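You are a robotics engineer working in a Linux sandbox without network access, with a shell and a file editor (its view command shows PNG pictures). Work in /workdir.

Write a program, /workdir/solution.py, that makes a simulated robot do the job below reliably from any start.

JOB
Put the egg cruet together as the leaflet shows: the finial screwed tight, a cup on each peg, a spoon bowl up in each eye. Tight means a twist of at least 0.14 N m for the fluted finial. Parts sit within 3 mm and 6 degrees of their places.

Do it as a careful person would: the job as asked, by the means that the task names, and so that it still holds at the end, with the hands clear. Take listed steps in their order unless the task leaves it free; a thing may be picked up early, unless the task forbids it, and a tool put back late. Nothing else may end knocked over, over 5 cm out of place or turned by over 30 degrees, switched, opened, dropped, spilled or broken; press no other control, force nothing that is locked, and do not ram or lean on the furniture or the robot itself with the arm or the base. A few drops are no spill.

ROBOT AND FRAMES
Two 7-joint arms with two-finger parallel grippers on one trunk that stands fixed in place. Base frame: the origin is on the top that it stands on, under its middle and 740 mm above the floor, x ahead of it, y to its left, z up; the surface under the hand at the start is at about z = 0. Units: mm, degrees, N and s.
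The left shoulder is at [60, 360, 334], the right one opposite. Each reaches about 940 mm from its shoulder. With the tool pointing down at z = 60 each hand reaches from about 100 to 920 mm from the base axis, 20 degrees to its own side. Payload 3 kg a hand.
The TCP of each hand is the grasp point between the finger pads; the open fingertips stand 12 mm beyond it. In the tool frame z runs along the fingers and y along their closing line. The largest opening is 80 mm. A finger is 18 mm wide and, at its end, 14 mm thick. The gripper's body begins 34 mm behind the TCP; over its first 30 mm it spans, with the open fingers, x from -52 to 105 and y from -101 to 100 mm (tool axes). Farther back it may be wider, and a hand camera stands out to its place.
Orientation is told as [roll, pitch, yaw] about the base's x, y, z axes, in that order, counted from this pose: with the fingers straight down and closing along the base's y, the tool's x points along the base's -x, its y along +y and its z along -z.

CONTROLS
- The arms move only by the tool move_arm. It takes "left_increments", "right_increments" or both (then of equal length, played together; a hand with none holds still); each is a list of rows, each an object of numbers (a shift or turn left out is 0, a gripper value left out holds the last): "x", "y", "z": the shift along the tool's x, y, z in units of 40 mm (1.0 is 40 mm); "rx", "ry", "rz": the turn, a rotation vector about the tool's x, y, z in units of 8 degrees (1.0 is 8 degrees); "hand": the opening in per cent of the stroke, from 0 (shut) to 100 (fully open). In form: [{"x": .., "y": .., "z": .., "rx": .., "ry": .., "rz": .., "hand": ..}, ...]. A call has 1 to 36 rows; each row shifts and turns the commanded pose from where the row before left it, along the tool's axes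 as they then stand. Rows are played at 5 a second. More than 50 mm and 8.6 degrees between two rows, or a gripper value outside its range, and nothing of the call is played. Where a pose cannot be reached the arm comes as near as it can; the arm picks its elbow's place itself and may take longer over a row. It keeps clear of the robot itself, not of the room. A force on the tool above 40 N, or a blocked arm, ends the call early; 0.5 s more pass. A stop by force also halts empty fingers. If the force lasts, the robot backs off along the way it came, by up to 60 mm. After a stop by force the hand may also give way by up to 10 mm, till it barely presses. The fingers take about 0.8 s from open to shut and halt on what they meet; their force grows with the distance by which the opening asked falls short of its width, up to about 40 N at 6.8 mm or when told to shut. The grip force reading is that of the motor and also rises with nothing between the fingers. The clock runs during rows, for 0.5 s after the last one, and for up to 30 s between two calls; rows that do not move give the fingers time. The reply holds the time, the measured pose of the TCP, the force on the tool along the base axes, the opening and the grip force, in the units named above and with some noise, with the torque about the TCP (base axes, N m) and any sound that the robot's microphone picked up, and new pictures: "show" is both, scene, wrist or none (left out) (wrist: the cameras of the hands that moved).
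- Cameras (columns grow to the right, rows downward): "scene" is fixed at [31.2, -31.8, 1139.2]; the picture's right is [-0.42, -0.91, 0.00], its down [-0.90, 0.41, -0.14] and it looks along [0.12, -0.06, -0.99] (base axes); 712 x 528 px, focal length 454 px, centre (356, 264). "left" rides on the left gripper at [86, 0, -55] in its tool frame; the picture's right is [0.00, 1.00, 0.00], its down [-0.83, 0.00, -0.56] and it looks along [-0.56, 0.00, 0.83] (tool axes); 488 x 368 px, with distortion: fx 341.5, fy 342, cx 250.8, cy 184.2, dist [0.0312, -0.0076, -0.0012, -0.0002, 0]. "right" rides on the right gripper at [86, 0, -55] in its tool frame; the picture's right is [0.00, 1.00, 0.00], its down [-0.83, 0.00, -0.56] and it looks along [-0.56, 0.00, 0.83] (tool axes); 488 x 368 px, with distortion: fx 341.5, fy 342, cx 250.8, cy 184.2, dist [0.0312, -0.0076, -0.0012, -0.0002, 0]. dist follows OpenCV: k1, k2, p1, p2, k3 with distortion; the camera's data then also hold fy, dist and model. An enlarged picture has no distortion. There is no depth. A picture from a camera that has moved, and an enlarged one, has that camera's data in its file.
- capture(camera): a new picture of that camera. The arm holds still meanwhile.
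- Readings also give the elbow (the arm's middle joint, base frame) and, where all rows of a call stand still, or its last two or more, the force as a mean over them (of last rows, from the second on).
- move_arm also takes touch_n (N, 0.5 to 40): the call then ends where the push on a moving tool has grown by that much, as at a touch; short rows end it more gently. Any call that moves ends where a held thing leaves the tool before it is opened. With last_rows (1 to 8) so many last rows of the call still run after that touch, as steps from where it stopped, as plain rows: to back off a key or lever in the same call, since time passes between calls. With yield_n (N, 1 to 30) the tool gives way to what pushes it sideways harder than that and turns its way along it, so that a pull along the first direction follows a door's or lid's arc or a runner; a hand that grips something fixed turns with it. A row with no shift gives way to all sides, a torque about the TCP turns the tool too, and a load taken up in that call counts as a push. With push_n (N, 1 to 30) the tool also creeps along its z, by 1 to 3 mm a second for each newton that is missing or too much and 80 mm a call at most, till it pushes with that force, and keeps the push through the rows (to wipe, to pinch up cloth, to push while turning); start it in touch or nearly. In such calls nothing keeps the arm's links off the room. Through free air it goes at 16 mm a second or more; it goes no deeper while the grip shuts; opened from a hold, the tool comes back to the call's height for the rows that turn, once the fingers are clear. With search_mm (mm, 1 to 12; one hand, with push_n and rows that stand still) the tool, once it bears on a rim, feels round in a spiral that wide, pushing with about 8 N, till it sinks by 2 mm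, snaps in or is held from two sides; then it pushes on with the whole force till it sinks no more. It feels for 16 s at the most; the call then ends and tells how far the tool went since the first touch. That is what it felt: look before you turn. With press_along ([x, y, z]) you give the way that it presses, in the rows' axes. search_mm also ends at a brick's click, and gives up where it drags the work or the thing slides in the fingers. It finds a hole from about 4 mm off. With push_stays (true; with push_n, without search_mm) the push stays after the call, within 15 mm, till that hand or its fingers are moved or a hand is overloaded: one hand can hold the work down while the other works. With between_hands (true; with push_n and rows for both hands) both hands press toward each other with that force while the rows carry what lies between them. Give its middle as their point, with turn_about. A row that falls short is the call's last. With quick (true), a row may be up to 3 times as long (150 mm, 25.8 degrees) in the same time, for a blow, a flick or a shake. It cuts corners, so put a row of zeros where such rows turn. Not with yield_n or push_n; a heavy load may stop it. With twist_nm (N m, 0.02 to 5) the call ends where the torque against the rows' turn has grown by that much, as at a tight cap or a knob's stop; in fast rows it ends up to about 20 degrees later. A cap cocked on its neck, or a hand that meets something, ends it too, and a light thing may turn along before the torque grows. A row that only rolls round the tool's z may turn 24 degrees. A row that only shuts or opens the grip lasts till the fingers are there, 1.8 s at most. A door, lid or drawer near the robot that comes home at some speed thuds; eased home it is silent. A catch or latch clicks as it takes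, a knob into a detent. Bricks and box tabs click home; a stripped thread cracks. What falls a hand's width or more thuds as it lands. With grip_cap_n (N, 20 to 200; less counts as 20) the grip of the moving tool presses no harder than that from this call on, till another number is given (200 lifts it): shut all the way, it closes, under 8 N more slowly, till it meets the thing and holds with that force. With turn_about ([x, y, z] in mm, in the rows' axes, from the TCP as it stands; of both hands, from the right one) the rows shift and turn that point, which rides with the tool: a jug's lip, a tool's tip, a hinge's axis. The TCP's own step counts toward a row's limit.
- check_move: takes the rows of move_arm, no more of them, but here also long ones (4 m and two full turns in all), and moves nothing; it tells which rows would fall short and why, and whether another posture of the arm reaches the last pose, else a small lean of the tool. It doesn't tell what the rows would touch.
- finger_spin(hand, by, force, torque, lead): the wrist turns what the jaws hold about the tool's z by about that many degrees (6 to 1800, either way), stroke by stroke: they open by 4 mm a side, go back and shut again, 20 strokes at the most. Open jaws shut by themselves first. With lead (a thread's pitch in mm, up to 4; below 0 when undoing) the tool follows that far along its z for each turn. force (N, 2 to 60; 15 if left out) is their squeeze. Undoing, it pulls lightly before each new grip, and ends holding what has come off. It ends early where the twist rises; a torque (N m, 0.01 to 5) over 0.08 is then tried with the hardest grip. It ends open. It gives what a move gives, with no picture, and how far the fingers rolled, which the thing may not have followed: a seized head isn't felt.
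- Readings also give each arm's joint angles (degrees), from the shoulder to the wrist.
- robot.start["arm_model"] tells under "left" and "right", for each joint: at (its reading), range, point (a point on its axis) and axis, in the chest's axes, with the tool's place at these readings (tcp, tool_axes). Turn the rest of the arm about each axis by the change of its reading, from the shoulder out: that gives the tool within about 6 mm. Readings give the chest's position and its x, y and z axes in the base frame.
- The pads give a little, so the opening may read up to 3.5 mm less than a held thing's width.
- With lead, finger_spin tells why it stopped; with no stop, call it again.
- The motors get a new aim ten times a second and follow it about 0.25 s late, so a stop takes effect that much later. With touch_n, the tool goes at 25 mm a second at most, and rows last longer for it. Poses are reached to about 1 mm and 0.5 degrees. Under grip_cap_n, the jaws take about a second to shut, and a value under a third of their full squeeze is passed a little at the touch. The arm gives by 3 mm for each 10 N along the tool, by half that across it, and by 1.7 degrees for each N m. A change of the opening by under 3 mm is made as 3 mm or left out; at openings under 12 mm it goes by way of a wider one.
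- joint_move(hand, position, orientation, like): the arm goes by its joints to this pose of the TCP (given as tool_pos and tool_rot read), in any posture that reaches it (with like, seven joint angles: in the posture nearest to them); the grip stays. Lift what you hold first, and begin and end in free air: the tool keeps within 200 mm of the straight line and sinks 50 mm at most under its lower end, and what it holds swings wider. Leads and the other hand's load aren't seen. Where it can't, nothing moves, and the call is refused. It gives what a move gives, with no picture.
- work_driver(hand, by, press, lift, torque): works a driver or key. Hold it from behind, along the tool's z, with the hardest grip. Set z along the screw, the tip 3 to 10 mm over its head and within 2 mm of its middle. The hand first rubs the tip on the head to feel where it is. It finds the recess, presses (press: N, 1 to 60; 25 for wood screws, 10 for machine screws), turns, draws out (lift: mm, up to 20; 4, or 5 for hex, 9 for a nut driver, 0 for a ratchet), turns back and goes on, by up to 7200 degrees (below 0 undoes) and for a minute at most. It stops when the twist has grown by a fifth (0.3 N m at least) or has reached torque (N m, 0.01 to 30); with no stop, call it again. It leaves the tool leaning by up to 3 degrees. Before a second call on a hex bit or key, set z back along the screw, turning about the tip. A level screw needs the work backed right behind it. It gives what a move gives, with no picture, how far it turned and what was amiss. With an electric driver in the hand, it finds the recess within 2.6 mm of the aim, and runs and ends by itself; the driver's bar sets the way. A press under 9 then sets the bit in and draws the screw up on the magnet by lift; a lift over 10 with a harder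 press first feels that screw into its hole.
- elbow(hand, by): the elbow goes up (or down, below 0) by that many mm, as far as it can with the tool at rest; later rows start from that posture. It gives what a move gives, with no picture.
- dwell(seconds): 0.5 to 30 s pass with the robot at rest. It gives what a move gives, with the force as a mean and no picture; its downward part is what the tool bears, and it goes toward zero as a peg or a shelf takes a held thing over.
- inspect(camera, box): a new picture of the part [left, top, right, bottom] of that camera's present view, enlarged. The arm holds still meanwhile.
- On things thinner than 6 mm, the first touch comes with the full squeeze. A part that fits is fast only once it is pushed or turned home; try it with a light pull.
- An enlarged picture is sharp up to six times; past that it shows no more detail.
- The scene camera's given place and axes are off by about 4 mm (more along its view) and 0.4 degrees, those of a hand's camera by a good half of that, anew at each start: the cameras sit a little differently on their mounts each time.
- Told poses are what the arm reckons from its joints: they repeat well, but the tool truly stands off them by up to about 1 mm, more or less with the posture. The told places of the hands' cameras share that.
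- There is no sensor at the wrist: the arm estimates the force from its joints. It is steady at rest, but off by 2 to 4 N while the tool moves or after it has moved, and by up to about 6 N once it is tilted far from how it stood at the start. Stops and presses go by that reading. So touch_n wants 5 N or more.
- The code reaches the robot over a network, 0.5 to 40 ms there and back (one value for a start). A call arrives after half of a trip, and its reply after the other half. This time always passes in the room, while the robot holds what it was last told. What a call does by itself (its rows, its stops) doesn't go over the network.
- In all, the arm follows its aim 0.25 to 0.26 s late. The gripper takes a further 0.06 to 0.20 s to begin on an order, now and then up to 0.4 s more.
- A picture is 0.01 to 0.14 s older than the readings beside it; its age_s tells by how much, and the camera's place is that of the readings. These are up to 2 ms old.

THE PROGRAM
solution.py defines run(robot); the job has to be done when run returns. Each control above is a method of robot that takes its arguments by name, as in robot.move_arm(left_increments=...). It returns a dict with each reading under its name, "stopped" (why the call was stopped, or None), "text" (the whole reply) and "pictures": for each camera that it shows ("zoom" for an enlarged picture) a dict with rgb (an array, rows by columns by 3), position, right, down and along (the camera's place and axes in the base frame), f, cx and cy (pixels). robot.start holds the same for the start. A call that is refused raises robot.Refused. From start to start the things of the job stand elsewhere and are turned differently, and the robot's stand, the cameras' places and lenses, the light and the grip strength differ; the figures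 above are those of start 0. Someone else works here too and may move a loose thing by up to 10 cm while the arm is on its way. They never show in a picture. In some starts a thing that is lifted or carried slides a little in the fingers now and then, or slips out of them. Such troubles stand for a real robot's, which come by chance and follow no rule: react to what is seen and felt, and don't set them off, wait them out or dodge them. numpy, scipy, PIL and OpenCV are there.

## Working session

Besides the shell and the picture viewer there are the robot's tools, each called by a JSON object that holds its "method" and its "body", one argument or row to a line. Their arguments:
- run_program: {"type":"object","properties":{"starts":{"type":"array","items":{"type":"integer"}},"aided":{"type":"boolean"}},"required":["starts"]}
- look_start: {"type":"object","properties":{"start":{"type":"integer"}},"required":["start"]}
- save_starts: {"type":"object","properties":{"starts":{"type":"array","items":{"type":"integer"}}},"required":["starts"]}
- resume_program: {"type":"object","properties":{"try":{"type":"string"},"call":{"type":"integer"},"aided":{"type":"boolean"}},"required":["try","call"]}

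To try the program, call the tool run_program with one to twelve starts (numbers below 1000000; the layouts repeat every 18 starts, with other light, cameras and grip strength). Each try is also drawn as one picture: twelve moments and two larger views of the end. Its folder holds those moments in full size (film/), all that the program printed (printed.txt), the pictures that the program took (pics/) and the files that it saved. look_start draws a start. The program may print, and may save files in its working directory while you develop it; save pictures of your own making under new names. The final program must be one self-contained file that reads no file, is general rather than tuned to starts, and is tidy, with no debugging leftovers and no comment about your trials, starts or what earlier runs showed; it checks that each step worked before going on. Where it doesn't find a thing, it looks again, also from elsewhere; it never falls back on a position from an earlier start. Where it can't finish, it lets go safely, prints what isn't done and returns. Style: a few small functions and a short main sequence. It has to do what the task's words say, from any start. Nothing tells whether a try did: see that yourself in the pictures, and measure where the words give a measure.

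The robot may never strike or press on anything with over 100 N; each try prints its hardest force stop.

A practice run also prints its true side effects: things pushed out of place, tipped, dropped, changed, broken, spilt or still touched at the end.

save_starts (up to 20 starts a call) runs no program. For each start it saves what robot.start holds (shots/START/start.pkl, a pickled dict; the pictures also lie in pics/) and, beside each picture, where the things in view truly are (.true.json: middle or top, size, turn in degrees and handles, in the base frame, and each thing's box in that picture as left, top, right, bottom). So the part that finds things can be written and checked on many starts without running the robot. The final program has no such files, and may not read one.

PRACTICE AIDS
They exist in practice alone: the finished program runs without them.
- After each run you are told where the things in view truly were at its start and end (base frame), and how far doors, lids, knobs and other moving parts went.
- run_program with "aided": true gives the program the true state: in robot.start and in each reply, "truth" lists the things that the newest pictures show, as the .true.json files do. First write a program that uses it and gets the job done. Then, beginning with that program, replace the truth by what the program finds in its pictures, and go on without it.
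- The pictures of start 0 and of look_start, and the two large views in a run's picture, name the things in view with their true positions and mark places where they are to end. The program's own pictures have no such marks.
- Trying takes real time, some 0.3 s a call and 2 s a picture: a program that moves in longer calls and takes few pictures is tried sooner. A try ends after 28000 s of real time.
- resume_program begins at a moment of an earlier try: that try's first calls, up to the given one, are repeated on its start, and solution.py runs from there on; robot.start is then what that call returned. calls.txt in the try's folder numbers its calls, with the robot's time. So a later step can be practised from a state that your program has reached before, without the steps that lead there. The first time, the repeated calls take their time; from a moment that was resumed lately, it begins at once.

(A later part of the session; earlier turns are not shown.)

{"method": "run_program", "body": {
  "starts": [318,319,320,321,322,323,336,337,338,339,340,341]
}}

```text
start 318: the program ran to its end; ended at 1749 s after 921 calls; force stops 0; side effects: none; picture: runs/060_start318/film.png
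truly, at the start (base frame, mm): spoon rest middle [450.0, 40.0, 24.0], turned -90.0 degrees; cream column middle [373.0, 87.0, 29.0], turned -164.0 degrees; spoon carrier middle [482.0, -304.0, 17.0], turned 16.0 degrees; egg spoon middle [254.0, -365.0, 65.0], turned -90.0 degrees; plated egg cup middle [98.0, 77.0, 27.0], turned -82.0 degrees; egg spoon middle [254.0, -415.0, 65.0], turned -90.0 degrees; plated egg cup middle [324.0, 169.0, 36.0], turned 140.0 degrees; egg spoon middle [254.0, -465.0, 65.0], turned -90.0 degrees; plated egg cup middle [379.0, 248.0, 36.0], turned -128.0 degrees; egg spoon middle [314.0, -366.0, 65.0], turned -90.0 degrees; plated egg cup middle [457.0, 146.0, 36.0], turned -5.0 degrees; egg spoon middle [314.0, -415.0, 65.0], turned -90.0 degrees; plated egg cup middle [552.0, 206.0, 19.0], turned 70.0 degrees; egg spoon middle [314.0, -465.0, 65.0], turned -90.0 degrees; fluted finial middle [381.0, -332.0, 22.0], turned -49.0 degrees; cruet leaflet middle [630.0, -120.0, 133.0], turned -90.0 degrees
truly, at the end (base frame, mm): spoon rest middle [356.0, -120.0, 40.0], turned -74.0 degrees; cream column middle [355.0, -120.0, 75.0], turned -149.0 degrees; spoon carrier middle [356.0, -119.0, 103.0], turned 152.0 degrees; black collar middle [355.0, -120.0, 118.0], turned 158.0 degrees; plated egg cup middle [289.0, -82.0, 52.0], turned -29.0 degrees; egg spoon middle [372.0, -145.0, 101.0], turned 32.0 degrees; plated egg cup middle [290.0, -158.0, 52.0], turned 83.0 degrees; egg spoon middle [326.0, -121.0, 101.0], turned -90.0 degrees; plated egg cup middle [421.0, -157.0, 52.0], turned 172.0 degrees; egg spoon middle [342.0, -146.0, 101.0], turned -29.0 degrees; plated egg cup middle [421.0, -82.0, 52.0], turned -128.0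 degrees; egg spoon middle [370.0, -93.0, 101.0], turned 150.0 degrees; plated egg cup middle [356.0, -195.0, 52.0], turned -35.0 degrees; egg spoon middle [385.0, -118.0, 101.0], turned 91.0 degrees; plated egg cup middle [355.0, -44.0, 52.0], turned -132.0 degrees; egg spoon middle [340.0, -95.0, 101.0], turned -148.0 degrees
Trying anew: the fingers met something at the collar

start 319: the program ran to its end; ended at 2762 s after 897 calls; force stops 0; side effects: none; picture: runs/060_start319/film.png
truly, at the start (base frame, mm): spoon rest middle [450.0, 140.0, 24.0], turned -90.0 degrees; cream column middle [328.0, 162.0, 29.0], turned 162.0 degrees; spoon carrier middle [463.0, -214.0, 17.0], turned 31.0 degrees; black collar middle [286.0, 371.0, 16.0], turned -107.0 degrees; egg spoon middle [254.0, -265.0, 65.0], turned -90.0 degrees; plated egg cup middle [29.0, 193.0, 27.0], turned 80.0 degrees; egg spoon middle [254.0, -315.0, 65.0], turned -90.0 degrees; plated egg cup middle [333.0, 248.0, 36.0], turned -72.0 degrees; egg spoon middle [254.0, -365.0, 65.0], turned -90.0 degrees; plated egg cup middle [428.0, 379.0, 36.0], turned 168.0 degrees; egg spoon middle [314.0, -266.0, 65.0], turned -90.0 degrees; plated egg cup middle [406.0, 239.0, 36.0], turned -171.0 degrees; egg spoon middle [314.0, -315.0, 65.0], turned -90.0 degrees; plated egg cup middle [576.0, 400.0, 19.0], turned -48.0 degrees; egg spoon middle [314.0, -365.0, 65.0], turned -90.0 degrees; fluted finial middle [381.0, -178.0, 22.0], turned 63.0 degrees
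truly, at the end (base frame, mm): spoon rest middle [355.0, -19.0, 40.0], turned -59.0 degrees; cream column middle [355.0, -20.0, 75.0], turned -141.0 degrees; spoon carrier middle [355.0, -19.0, 103.0], turned 150.0 degrees; black collar middle [355.0, -20.0, 118.0], turned 152.0 degrees; plated egg cup middle [289.0, 18.0, 52.0], turned 50.0 degrees; egg spoon middle [254.0, -265.0, 65.0], turned -90.0 degrees; plated egg cup middle [29.0, 193.0, 27.0], turned 80.0 degrees; egg spoon middle [254.0, -315.0, 65.0], turned -90.0 degrees; plated egg cup middle [421.0, -57.0, 52.0], turned -38.0 degrees; egg spoon middle [254.0, -365.0, 65.0], turned -90.0 degrees; plated egg cup middle [355.0, 57.0, 52.0], turned 12.0 degrees; egg spoon middle [314.0, -266.0, 65.0], turned -90.0 degrees; plated egg cup middle [421.0, 19.0, 52.0], turned -170.0 degrees; egg spoon middle [314.0, -315.0, 65.0], turned -90.0 degrees; plated egg cup middle [356.0, -95.0, 52.0], turned -30.0 degrees; egg spoon middle [314.0, -365.0, 65.0], turned -90.0 degrees
Trying anew: the rest is not in the fingers (opening 8.7 mm)
Trying anew: the left hand did not get through: stopped in row 5 (left hand): the held thing left the tool; the commanded pose is now the measured one
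Trying anew: the cup is not where it was seen
Trying anew: the left hand did not get through: out of reach
Trying anew: the cup could not be taken
Trying anew: the cup could not be taken
Trying anew: the cup could not be taken
Trying anew: the cup could not be taken
Trying anew: the cup could not be taken
Trying anew: the cup could not be taken
Giving up: the cup could not be taken. Not done: placing the cups, placing the spoons.

start 320: the program ran to its end; ended at 1733 s after 920 calls; force stops 0; side effects: none; picture: runs/060_start320/film.png
truly, at the start (base frame, mm): spoon rest middle [450.0, 40.0, 24.0], turned -90.0 degrees; cream column middle [488.0, -143.0, 29.0], turned 33.0 degrees; spoon carrier middle [414.0, -337.0, 17.0], turned -173.0 degrees; plated egg cup middle [234.0, 29.0, 36.0], turned 107.0 degrees; egg spoon middle [254.0, -365.0, 65.0], turned -90.0 degrees; plated egg cup middle [156.0, 169.0, 27.0], turned 48.0 degrees; egg spoon middle [254.0, -415.0, 65.0], turned -90.0 degrees; plated egg cup middle [332.0, 138.0, 36.0], turned 118.0 degrees; egg spoon middle [254.0, -465.0, 65.0], turned -90.0 degrees; plated egg cup middle [343.0, 269.0, 36.0], turned 25.0 degrees; egg spoon middle [314.0, -366.0, 65.0], turned -90.0 degrees; plated egg cup middle [470.0, 134.0, 36.0], turned -5.0 degrees; egg spoon middle [314.0, -415.0, 65.0], turned -90.0 degrees; plated egg cup middle [445.0, 198.0, 36.0], turned 11.0 degrees; egg spoon middle [314.0, -465.0, 65.0], turned -90.0 degrees; fluted finial middle [343.0, -303.0, 22.0], turned -18.0 degrees
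truly, at the end (base frame, mm): spoon rest middle [356.0, -120.0, 40.0], turned -59.0 degrees; cream column middle [355.0, -120.0, 75.0], turned 167.0 degrees; spoon carrier middle [355.0, -120.0, 103.0], turned -89.0 degrees; plated egg cup middle [290.0, -82.0, 52.0], turned 167.0 degrees; egg spoon middle [341.0, -147.0, 101.0], turned -28.0 degrees; plated egg cup middle [289.0, -157.0, 52.0], turned -87.0 degrees; egg spoon middle [371.0, -146.0, 101.0], turned 30.0 degrees; plated egg cup middle [356.0, -44.0, 52.0], turned 149.0 degrees; egg spoon middle [326.0, -121.0, 101.0], turned -88.0 degrees; plated egg cup middle [421.0, -157.0, 52.0], turned 15.0 degrees; egg spoon middle [386.0, -120.0, 101.0], turned 91.0 degrees; plated egg cup middle [356.0, -195.0, 52.0], turned 44.0 degrees; egg spoon middle [369.0, -94.0, 101.0], turned 149.0 degrees; plated egg cup middle [420.0, -82.0, 52.0], turned 10.0 degrees; egg spoon middle [340.0, -94.0, 101.0], turned -149.0 degrees; fluted finial middle [355.0, -120.0, 146.0], turned 24.0 degrees
Trying anew: the cup is not in the fingers (opening 29.2 mm)

start 321: the program ran to its end; ended at 1445 s after 790 calls; force stops 0; side effects: none; picture: runs/060_start321/film.png
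truly, at the start (base frame, mm): spoon rest middle [450.0, 240.0, 24.0], turned -90.0 degrees; cream column middle [321.0, 215.0, 29.0], turned -36.0 degrees; spoon carrier middle [466.0, -106.0, 17.0], turned -76.0 degrees; black collar middle [115.0, 207.0, 7.0], turned -137.0 degrees; plated egg cup middle [258.0, 522.0, 18.0], turned -4.0 degrees; egg spoon middle [254.0, -165.0, 65.0], turned -90.0 degrees; plated egg cup middle [231.0, 312.0, 36.0], turned 177.0 degrees; egg spoon middle [254.0, -215.0, 65.0], turned -90.0 degrees; plated egg cup middle [318.0, 306.0, 36.0], turned -93.0 degrees; egg spoon middle [254.0, -265.0, 65.0], turned -90.0 degrees; plated egg cup middle [497.0, 525.0, 19.0], turned 90.0 degrees; egg spoon middle [314.0, -166.0, 65.0], turned -90.0 degrees; plated egg cup middle [426.0, 317.0, 36.0], turned -163.0 degrees; egg spoon middle [314.0, -215.0, 65.0], turned -90.0 degrees; plated egg cup middle [471.0, 408.0, 36.0], turned -177.0 degrees; egg spoon middle [314.0, -265.0, 65.0], turned -90.0 degrees
truly, at the end (base frame, mm): spoon rest middle [355.0, 80.0, 40.0], turned -60.0 degrees; cream column middle [355.0, 81.0, 75.0], turned 83.0 degrees; spoon carrier middle [355.0, 80.0, 103.0], turned 148.0 degrees; black collar middle [355.0, 80.0, 118.0], turned -139.0 degrees; plated egg cup middle [420.0, 42.0, 52.0], turned 44.0 degrees; egg spoon middle [369.0, 55.0, 101.0], turned 30.0 degrees; plated egg cup middle [289.0, 118.0, 52.0], turned -3.0 degrees; egg spoon middle [326.0, 81.0, 101.0], turned -91.0 degrees; plated egg cup middle [356.0, 156.0, 52.0], turned -18.0 degrees; egg spoon middle [339.0, 56.0, 101.0], turned -32.0 degrees; plated egg cup middle [354.0, 4.0, 52.0], turned 135.0 degrees; egg spoon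 middle [371.0, 106.0, 101.0], turned 150.0 degrees; plated egg cup middle [289.0, 42.0, 52.0], turned 62.0 degrees; egg spoon middle [385.0, 79.0, 101.0], turned 90.0 degrees; plated egg cup middle [420.0, 118.0, 52.0], turned 153.0 degrees; egg spoon middle [341.0, 107.0, 101.0], turned -150.0 degrees

start 322: the program ran to its end; ended at 3138 s after 1101 calls; force stops 0; side effects: none; picture: runs/060_start322/film.png
truly, at the start (base frame, mm): spoon rest middle [450.0, 40.0, 24.0], turned -90.0 degrees; cream column middle [502.0, -253.0, 29.0], turned -71.0 degrees; spoon carrier middle [433.0, -321.0, 17.0], turned -180.0 degrees; plated egg cup middle [155.0, -4.0, 19.0], turned 87.0 degrees; egg spoon middle [254.0, -365.0, 65.0], turned -90.0 degrees; egg spoon middle [254.0, -415.0, 65.0], turned -90.0 degrees; plated egg cup middle [395.0, 182.0, 36.0], turned -179.0 degrees; egg spoon middle [254.0, -465.0, 65.0], turned -90.0 degrees; egg spoon middle [314.0, -366.0, 65.0], turned -90.0 degrees; plated egg cup middle [479.0, 210.0, 36.0], turned -84.0 degrees; egg spoon middle [314.0, -415.0, 65.0], turned -90.0 degrees; plated egg cup middle [451.0, 331.0, 19.0], turned 174.0 degrees; egg spoon middle [314.0, -465.0, 65.0], turned -90.0 degrees; fluted finial middle [501.0, -32.0, 22.0], turned 144.0 degrees; cruet leaflet middle [630.0, -120.0, 133.0], turned -90.0 degrees; cruet stand middle [355.0, -120.0, 73.0], turned -90.0 degrees
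truly, at the end (base frame, mm): spoon rest middle [355.0, -121.0, 40.0], turned -75.0 degrees; cream column middle [356.0, -120.0, 75.0], turned 156.0 degrees; spoon carrier middle [356.0, -120.0, 103.0], turned -90.0 degrees; black collar middle [356.0, -120.0, 118.0], turned -13.0 degrees; plated egg cup middle [155.0, -4.0, 19.0], turned 87.0 degrees; egg spoon middle [254.0, -365.0, 65.0], turned -90.0 degrees; plated egg cup middle [183.0, 271.0, 23.0], turned -139.0 degrees; egg spoon middle [254.0, -415.0, 65.0], turned -90.0 degrees; plated egg cup middle [355.0, -196.0, 52.0], turned 151.0 degrees; egg spoon middle [254.0, -465.0, 65.0], turned -90.0 degrees; plated egg cup middle [421.0, -83.0, 52.0], turned -18.0 degrees; egg spoon middle [314.0, -366.0, 65.0], turned -90.0 degrees; plated egg cup middle [420.0, -158.0, 52.0], turned -98.0 degrees; egg spoon middle [314.0, -415.0, 65.0], turned -90.0 degrees; plated egg cup middle [356.0, -44.0, 52.0], turned -96.0 degrees; egg spoon middle [314.0, -465.0, 65.0], turned -90.0 degrees
Trying anew: the right hand did not get through: stopped in row 5 (right hand): the held thing left the tool; the commanded pose is now the measured one
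Trying anew: the right hand did not get through: out of reach
Trying anew: the cup could not be taken
Trying anew: the cup could not be taken
Trying anew: the cup could not be taken
Trying anew: the cup could not be taken
Trying anew: the cup could not be taken
Trying anew: the cup could not be taken
Giving up: the cup could not be taken. Not done: placing the cups, placing the spoons.

start 323: the program ran to its end; ended at 1537 s after 836 calls; force stops 0; side effects: none; picture: runs/060_start323/film.png
truly, at the start (base frame, mm): spoon rest middle [465.0, 152.0, 24.0], turned -6.0 degrees; cream column middle [337.0, 180.0, 29.0], turned -45.0 degrees; spoon carrier middle [414.0, -185.0, 17.0], turned -92.0 degrees; black collar middle [256.0, 235.0, 16.0], turned 10.0 degrees; plated egg cup middle [229.0, 377.0, 36.0], turned 84.0 degrees; egg spoon middle [254.0, -265.0, 65.0], turned -90.0 degrees; plated egg cup middle [211.0, 298.0, 36.0], turned -91.0 degrees; egg spoon middle [254.0, -315.0, 65.0], turned -90.0 degrees; plated egg cup middle [442.0, 426.0, 19.0], turned 2.0 degrees; egg spoon middle [254.0, -365.0, 65.0], turned -90.0 degrees; plated egg cup middle [374.0, 312.0, 36.0], turned 147.0 degrees; egg spoon middle [314.0, -266.0, 65.0], turned -90.0 degrees; plated egg cup middle [472.0, 231.0, 36.0], turned 3.0 degrees; egg spoon middle [314.0, -315.0, 65.0], turned -90.0 degrees; plated egg cup middle [466.0, 298.0, 36.0], turned 2.0 degrees; egg spoon middle [314.0, -365.0, 65.0], turned -90.0 degrees
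truly, at the end (base frame, mm): spoon rest middle [355.0, -19.0, 40.0], turned 29.0 degrees; cream column middle [356.0, -20.0, 75.0], turned -56.0 degrees; spoon carrier middle [356.0, -20.0, 103.0], turned -29.0 degrees; black collar middle [355.0, -20.0, 118.0], turned 9.0 degrees; plated egg cup middle [355.0, 56.0, 52.0], turned 159.0 degrees; egg spoon middle [371.0, -45.0, 101.0], turned 30.0 degrees; plated egg cup middle [289.0, 19.0, 52.0], turned 104.0 degrees; egg spoon middle [325.0, -20.0, 101.0], turned -91.0 degrees; plated egg cup middle [355.0, -95.0, 52.0], turned 84.0 degrees; egg spoon middle [341.0, -45.0, 101.0], turned -28.0 degrees; plated egg cup middle [290.0, -58.0, 52.0], turned 10.0 degrees; egg spoon middle [369.0, 6.0, 101.0], turned 149.0 degrees; plated egg cup middle [420.0, 19.0, 52.0], turned -87.0 degrees; egg spoon middle [385.0, -19.0, 101.0], turned 89.0 degrees; plated egg cup middle [420.0, -58.0, 52.0], turned -89.0 degrees; egg spoon middle [341.0, 6.0, 101.0], turned -149.0 degrees

start 336: the program ran to its end; ended at 1413 s after 765 calls; force stops 0; side effects: none; picture: runs/060_start336/film.png
truly, at the start (base frame, mm): spoon rest middle [450.0, 40.0, 24.0], turned -90.0 degrees; cream column middle [373.0, 87.0, 29.0], turned -164.0 degrees; spoon carrier middle [482.0, -304.0, 17.0], turned 16.0 degrees; black collar middle [196.0, 264.0, 7.0], turned 125.0 degrees; plated egg cup middle [257.0, 73.0, 36.0], turned -150.0 degrees; egg spoon middle [254.0, -365.0, 65.0], turned -90.0 degrees; plated egg cup middle [98.0, 77.0, 27.0], turned -82.0 degrees; egg spoon middle [254.0, -415.0, 65.0], turned -90.0 degrees; plated egg cup middle [324.0, 169.0, 36.0], turned 140.0 degrees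; egg spoon middle [254.0, -465.0, 65.0], turned -90.0 degrees; plated egg cup middle [379.0, 248.0, 36.0], turned -128.0 degrees; egg spoon middle [314.0, -366.0, 65.0], turned -90.0 degrees; plated egg cup middle [457.0, 146.0, 36.0], turned -5.0 degrees; egg spoon middle [314.0, -415.0, 65.0], turned -90.0 degrees; plated egg cup middle [552.0, 206.0, 19.0], turned 70.0 degrees; egg spoon middle [314.0, -465.0, 65.0], turned -90.0 degrees
truly, at the end (base frame, mm): spoon rest middle [355.0, -120.0, 40.0], turned -75.0 degrees; cream column middle [355.0, -121.0, 75.0], turned -149.0 degrees; spoon carrier middle [355.0, -120.0, 103.0], turned 150.0 degrees; black collar middle [355.0, -121.0, 118.0], turned 174.0 degrees; plated egg cup middle [290.0, -83.0, 52.0], turned -90.0 degrees; egg spoon middle [369.0, -146.0, 101.0], turned 30.0 degrees; plated egg cup middle [289.0, -157.0, 52.0], turned 83.0 degrees; egg spoon middle [325.0, -121.0, 101.0], turned -90.0 degrees; plated egg cup middle [356.0, -196.0, 52.0], turned 95.0 degrees; egg spoon middle [340.0, -146.0, 101.0], turned -30.0 degrees; plated egg cup middle [421.0, -158.0, 52.0], turned -143.0 degrees; egg spoon middle [369.0, -94.0, 101.0], turned 149.0 degrees; plated egg cup middle [421.0, -83.0, 52.0], turned -35.0 degrees; egg spoon middle [385.0, -120.0, 101.0], turned 89.0 degrees; plated egg cup middle [355.0, -45.0, 52.0], turned -132.0 degrees; egg spoon middle [340.0, -95.0, 101.0], turned -150.0 degrees

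start 337: the program ran to its end; ended at 1735 s after 865 calls; force stops 0; side effects: none; picture: runs/060_start337/film.png
truly, at the start (base frame, mm): spoon rest middle [450.0, 140.0, 24.0], turned -90.0 degrees; cream column middle [328.0, 162.0, 29.0], turned 162.0 degrees; spoon carrier middle [463.0, -214.0, 17.0], turned 31.0 degrees; black collar middle [286.0, 371.0, 16.0], turned -107.0 degrees; plated egg cup middle [172.0, 95.0, 27.0], turned -56.0 degrees; egg spoon middle [254.0, -265.0, 65.0], turned -90.0 degrees; plated egg cup middle [29.0, 193.0, 27.0], turned 80.0 degrees; egg spoon middle [254.0, -315.0, 65.0], turned -90.0 degrees; plated egg cup middle [333.0, 248.0, 36.0], turned -72.0 degrees; egg spoon middle [254.0, -365.0, 65.0], turned -90.0 degrees; plated egg cup middle [428.0, 379.0, 36.0], turned 168.0 degrees; egg spoon middle [314.0, -266.0, 65.0], turned -90.0 degrees; plated egg cup middle [406.0, 239.0, 36.0], turned -171.0 degrees; egg spoon middle [314.0, -315.0, 65.0], turned -90.0 degrees; plated egg cup middle [576.0, 400.0, 19.0], turned -48.0 degrees; egg spoon middle [314.0, -365.0, 65.0], turned -90.0 degrees
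truly, at the end (base frame, mm): spoon rest middle [355.0, -19.0, 40.0], turned -73.0 degrees; cream column middle [356.0, -20.0, 75.0], turned -138.0 degrees; spoon carrier middle [355.0, -20.0, 103.0], turned 150.0 degrees; plated egg cup middle [288.0, 19.0, 52.0], turned 49.0 degrees; egg spoon middle [340.0, -45.0, 101.0], turned -30.0 degrees; plated egg cup middle [289.0, -58.0, 52.0], turned -55.0 degrees; egg spoon middle [369.0, -45.0, 101.0], turned 30.0 degrees; plated egg cup middle [355.0, 57.0, 52.0], turned -27.0 degrees; egg spoon middle [326.0, -20.0, 101.0], turned -89.0 degrees; plated egg cup middle [421.0, -58.0, 52.0], turned 124.0 degrees; egg spoon middle [340.0, 6.0, 101.0], turned -150.0 degrees; plated egg cup middle [421.0, 19.0, 52.0], turned -155.0 degrees; plated egg cup middle [355.0, -96.0, 52.0], turned -28.0 degrees; egg spoon middle [385.0, -19.0, 101.0], turned 90.0 degrees; fluted finial middle [355.0, -20.0, 146.0], turned -41.0 degrees
Trying anew: the left hand did not get through: out of reach

start 338: the program ran to its end; ended at 1892 s after 984 calls; force stops 0; side effects: none; picture: runs/060_start338/film.png
truly, at the start (base frame, mm): spoon rest middle [450.0, 40.0, 24.0], turned -90.0 degrees; cream column middle [488.0, -143.0, 29.0], turned 33.0 degrees; spoon carrier middle [414.0, -337.0, 17.0], turned -173.0 degrees; black collar middle [184.0, 228.0, 9.0], turned 12.0 degrees; plated egg cup middle [234.0, 29.0, 36.0], turned 107.0 degrees; plated egg cup middle [156.0, 169.0, 27.0], turned 48.0 degrees; egg spoon middle [254.0, -415.0, 65.0], turned -90.0 degrees; plated egg cup middle [332.0, 138.0, 36.0], turned 118.0 degrees; egg spoon middle [254.0, -465.0, 65.0], turned -90.0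 degrees; plated egg cup middle [343.0, 269.0, 36.0], turned 25.0 degrees; egg spoon middle [314.0, -366.0, 65.0], turned -90.0 degrees; plated egg cup middle [470.0, 134.0, 36.0], turned -5.0 degrees; egg spoon middle [314.0, -415.0, 65.0], turned -90.0 degrees; plated egg cup middle [445.0, 198.0, 36.0], turned 11.0 degrees; egg spoon middle [314.0, -465.0, 65.0], turned -90.0 degrees; fluted finial middle [343.0, -303.0, 22.0], turned -18.0 degrees
truly, at the end (base frame, mm): spoon rest middle [354.0, -120.0, 40.0], turned -60.0 degrees; cream column middle [354.0, -120.0, 75.0], turned 166.0 degrees; spoon carrier middle [355.0, -120.0, 103.0], turned -88.0 degrees; plated egg cup middle [290.0, -82.0, 52.0], turned 132.0 degrees; egg spoon middle [342.0, -146.0, 101.0], turned -28.0 degrees; plated egg cup middle [354.0, -44.0, 52.0], turned 169.0 degrees; egg spoon middle [371.0, -146.0, 101.0], turned 30.0 degrees; plated egg cup middle [421.0, -157.0, 52.0], turned 114.0 degrees; egg spoon middle [326.0, -121.0, 101.0], turned -89.0 degrees; plated egg cup middle [422.0, -83.0, 52.0], turned 40.0 degrees; egg spoon middle [385.0, -119.0, 101.0], turned 91.0 degrees; plated egg cup middle [355.0, -195.0, 52.0], turned 40.0 degrees; plated egg cup middle [289.0, -158.0, 52.0], turned -36.0 degrees; egg spoon middle [340.0, -94.0, 101.0], turned -150.0 degrees; fluted finial middle [355.0, -120.0, 146.0], turned 23.0 degrees
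Trying anew: the left hand did not get through: stopped in row 4 (left hand): the held thing left the tool; the commanded pose is now the measured one
Trying anew: the right hand did not get through: stopped in row 4 (right hand): the held thing left the tool; the commanded pose is now the measured one

start 339: the program ran to its end; ended at 1436 s after 801 calls; force stops 0; side effects: none; picture: runs/060_start339/film.png
truly, at the start (base frame, mm): spoon rest middle [450.0, 240.0, 24.0], turned -90.0 degrees; cream column middle [321.0, 215.0, 29.0], turned -36.0 degrees; spoon carrier middle [466.0, -106.0, 17.0], turned -76.0 degrees; black collar middle [115.0, 207.0, 7.0], turned -137.0 degrees; plated egg cup middle [257.0, 523.0, 18.0], turned -4.0 degrees; egg spoon middle [254.0, -165.0, 65.0], turned -90.0 degrees; plated egg cup middle [231.0, 312.0, 36.0], turned 177.0 degrees; egg spoon middle [254.0, -215.0, 65.0], turned -90.0 degrees; plated egg cup middle [318.0, 306.0, 36.0], turned -93.0 degrees; egg spoon middle [254.0, -265.0, 65.0], turned -90.0 degrees; plated egg cup middle [496.0, 525.0, 19.0], turned 90.0 degrees; egg spoon middle [314.0, -166.0, 65.0], turned -90.0 degrees; plated egg cup middle [426.0, 317.0, 36.0], turned -163.0 degrees; egg spoon middle [314.0, -215.0, 65.0], turned -90.0 degrees; plated egg cup middle [471.0, 408.0, 36.0], turned -177.0 degrees; egg spoon middle [314.0, -265.0, 65.0], turned -90.0 degrees
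truly, at the end (base frame, mm): spoon rest middle [355.0, 81.0, 40.0], turned -60.0 degrees; cream column middle [355.0, 81.0, 75.0], turned 85.0 degrees; spoon carrier middle [356.0, 80.0, 103.0], turned 32.0 degrees; black collar middle [355.0, 81.0, 118.0], turned -151.0 degrees; plated egg cup middle [421.0, 42.0, 52.0], turned 44.0 degrees; egg spoon middle [372.0, 54.0, 101.0], turned 29.0 degrees; plated egg cup middle [289.0, 118.0, 52.0], turned -2.0 degrees; egg spoon middle [326.0, 79.0, 101.0], turned -90.0 degrees; plated egg cup middle [355.0, 156.0, 52.0], turned -18.0 degrees; egg spoon middle [342.0, 54.0, 101.0], turned -29.0 degrees; plated egg cup middle [355.0, 5.0, 52.0], turned 135.0 degrees; egg spoon middle [370.0, 107.0, 101.0], turned 149.0 degrees; plated egg cup middle [290.0, 42.0, 52.0], turned 106.0 degrees; egg spoon middle [385.0, 81.0, 101.0], turned 90.0 degrees; plated egg cup middle [421.0, 117.0, 52.0], turned 153.0 degrees; egg spoon middle [340.0, 105.0, 101.0], turned -151.0 degrees

start 340: the program ran to its end; ended at 1669 s after 870 calls; force stops 0; side effects: none; picture: runs/060_start340/film.png
truly, at the start (base frame, mm): spoon rest middle [450.0, 40.0, 24.0], turned -90.0 degrees; cream column middle [502.0, -253.0, 29.0], turned -71.0 degrees; spoon carrier middle [433.0, -321.0, 17.0], turned -180.0 degrees; black collar middle [95.0, 146.0, 7.0], turned 51.0 degrees; plated egg cup middle [155.0, -4.0, 19.0], turned 87.0 degrees; egg spoon middle [254.0, -365.0, 65.0], turned -90.0 degrees; plated egg cup middle [252.0, 265.0, 36.0], turned 81.0 degrees; egg spoon middle [254.0, -415.0, 65.0], turned -90.0 degrees; plated egg cup middle [395.0, 182.0, 36.0], turned -179.0 degrees; egg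 spoon middle [254.0, -465.0, 65.0], turned -90.0 degrees; plated egg cup middle [365.0, 263.0, 36.0], turned 27.0 degrees; egg spoon middle [314.0, -366.0, 65.0], turned -90.0 degrees; plated egg cup middle [479.0, 210.0, 36.0], turned -84.0 degrees; egg spoon middle [314.0, -415.0, 65.0], turned -90.0 degrees; plated egg cup middle [451.0, 331.0, 19.0], turned 174.0 degrees; egg spoon middle [314.0, -465.0, 65.0], turned -90.0 degrees
truly, at the end (base frame, mm): spoon rest middle [355.0, -119.0, 40.0], turned -60.0 degrees; cream column middle [355.0, -120.0, 75.0], turned 157.0 degrees; spoon carrier middle [356.0, -120.0, 103.0], turned -89.0 degrees; plated egg cup middle [289.0, -82.0, 52.0], turned -122.0 degrees; egg spoon middle [371.0, -146.0, 101.0], turned 30.0 degrees; plated egg cup middle [421.0, -82.0, 52.0], turned 141.0 degrees; egg spoon middle [326.0, -120.0, 101.0], turned -90.0 degrees; plated egg cup middle [355.0, -196.0, 52.0], turned 154.0 degrees; egg spoon middle [341.0, -145.0, 101.0], turned -31.0 degrees; plated egg cup middle [421.0, -158.0, 52.0], turned -5.0 degrees; egg spoon middle [370.0, -93.0, 101.0], turned 150.0 degrees; plated egg cup middle [289.0, -158.0, 52.0], turned 116.0 degrees; egg spoon middle [385.0, -119.0, 101.0], turned 90.0 degrees; plated egg cup middle [356.0, -44.0, 52.0], turned -96.0 degrees; egg spoon middle [341.0, -94.0, 101.0], turned -150.0 degrees; fluted finial middle [355.0, -120.0, 146.0], turned 73.0 degrees
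Trying anew: the right hand did not get through: stopped in row 5 (right hand): the held thing left the tool; the commanded pose is now the measured one

start 341: the program ran to its end; ended at 1475 s after 838 calls; force stops 0; side effects: none; picture: runs/060_start341/film.png
truly, at the start (base frame, mm): spoon rest middle [465.0, 152.0, 24.0], turned -6.0 degrees; cream column middle [337.0, 180.0, 29.0], turned -45.0 degrees; spoon carrier middle [414.0, -185.0, 17.0], turned -92.0 degrees; black collar middle [256.0, 235.0, 16.0], turned 10.0 degrees; plated egg cup middle [229.0, 377.0, 36.0], turned 84.0 degrees; egg spoon middle [254.0, -265.0, 65.0], turned -90.0 degrees; plated egg cup middle [211.0, 298.0, 36.0], turned -91.0 degrees; egg spoon middle [254.0, -315.0, 65.0], turned -90.0 degrees; plated egg cup middle [442.0, 426.0, 19.0], turned 2.0 degrees; egg spoon middle [254.0, -365.0, 65.0], turned -90.0 degrees; plated egg cup middle [374.0, 312.0, 36.0], turned 147.0 degrees; egg spoon middle [314.0, -266.0, 65.0], turned -90.0 degrees; plated egg cup middle [472.0, 231.0, 36.0], turned 3.0 degrees; egg spoon middle [314.0, -315.0, 65.0], turned -90.0 degrees; plated egg cup middle [466.0, 298.0, 36.0], turned 2.0 degrees; egg spoon middle [314.0, -365.0, 65.0], turned -90.0 degrees
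truly, at the end (base frame, mm): spoon rest middle [355.0, -20.0, 40.0], turned 30.0 degrees; cream column middle [355.0, -21.0, 75.0], turned -53.0 degrees; spoon carrier middle [355.0, -20.0, 103.0], turned -32.0 degrees; black collar middle [355.0, -20.0, 118.0], turned -2.0 degrees; plated egg cup middle [355.0, 56.0, 52.0], turned 160.0 degrees; egg spoon middle [370.0, -47.0, 101.0], turned 30.0 degrees; plated egg cup middle [290.0, 19.0, 52.0], turned 104.0 degrees; egg spoon middle [325.0, -19.0, 101.0], turned -91.0 degrees; plated egg cup middle [354.0, -97.0, 52.0], turned 80.0 degrees; egg spoon middle [340.0, -45.0, 101.0], turned -32.0 degrees; plated egg cup middle [289.0, -59.0, 52.0], turned 27.0 degrees; egg spoon middle [372.0, 4.0, 101.0], turned 150.0 degrees; plated egg cup middle [421.0, -59.0, 52.0], turned 3.0 degrees; egg spoon middle [386.0, -22.0, 101.0], turned 90.0 degrees; plated egg cup middle [421.0, 17.0, 52.0], turned -13.0 degrees; egg spoon middle [342.0, 6.0, 101.0], turned -149.0 degrees
```

```bash
cd /workdir; ls; cmp solution.py dev/solution_059.py && echo same
```

```text
__pycache__
build.sh
dev
kin.py
lib0.py
mc
mont.py
pics
rect.py
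runs
shapefit.py
shots
solution.py
src
start0
v
same
```

```bash
cd /workdir
ls runs | tail -5; ls runs/060*; ls runs/060*/* | head -60
```

```text
060_start337
060_start338
060_start339
060_start340
060_start341
runs/060_start318:
calls.txt
film
film.png
pics
printed.txt
solution.py

runs/060_start319:
calls.txt
film
film.png
pics
printed.txt
solution.py

runs/060_start320:
calls.txt
film
film.png
pics
printed.txt
solution.py

runs/060_start321:
calls.txt
film
film.png
pics
printed.txt
solution.py

runs/060_start322:
calls.txt
film
film.png
pics
printed.txt
solution.py

runs/060_start323:
calls.txt
film
film.png
pics
printed.txt
solution.py

runs/060_start336:
calls.txt
film
film.png
pics
printed.txt
solution.py

runs/060_start337:
calls.txt
film
film.png
pics
printed.txt
solution.py

runs/060_start338:
calls.txt
film
film.png
pics
printed.txt
solution.py

runs/060_start339:
calls.txt
film
film.png
pics
printed.txt
solution.py

runs/060_start340:
calls.txt
film
film.png
pics
printed.txt
solution.py

runs/060_start341:
calls.txt
film
film.png
pics
printed.txt
solution.py
runs/060_start318/calls.txt
runs/060_start318/film.png
runs/060_start318/printed.txt
runs/060_start318/solution.py
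runs/060_start319/calls.txt
runs/060_start319/film.png
runs/060_start319/printed.txt
runs/060_start319/solution.py
runs/060_start320/calls.txt
runs/060_start320/film.png
runs/060_start320/printed.txt
runs/060_start320/solution.py
runs/060_start321/calls.txt
runs/060_start321/film.png
runs/060_start321/printed.txt
runs/060_start321/solution.py
runs/060_start322/calls.txt
runs/060_start322/film.png
runs/060_start322/printed.txt
runs/060_start322/solution.py
runs/060_start323/calls.txt
runs/060_start323/film.png
runs/060_start323/printed.txt
runs/060_start323/solution.py
runs/060_start336/calls.txt
runs/060_start336/film.png
runs/060_start336/printed.txt
runs/060_start336/solution.py
runs/060_start337/calls.txt
runs/060_start337/film.png
runs/060_start337/printed.txt
runs/060_start337/solution.py
runs/060_start338/calls.txt
runs/060_start338/film.png
runs/060_start338/printed.txt
runs/060_start338/solution.py
runs/060_start339/calls.txt
runs/060_start339/film.png
runs/060_start339/printed.txt
runs/060_start339/solution.py
runs/060_start340/calls.txt
runs/060_start340/film.png
runs/060_start340/printed.txt
runs/060_start340/solution.py
runs/060_start341/calls.txt
runs/060_start341/film.png
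runs/060_start341/printed.txt
runs/060_start341/solution.py

runs/060_start318/film:
00_0s.png
01_49s.png
02_91s.png
03_165s.png
04_258s.png
05_360s.png
06_554s.png
07_743s.png
08_999s.png
09_1236s.png
```

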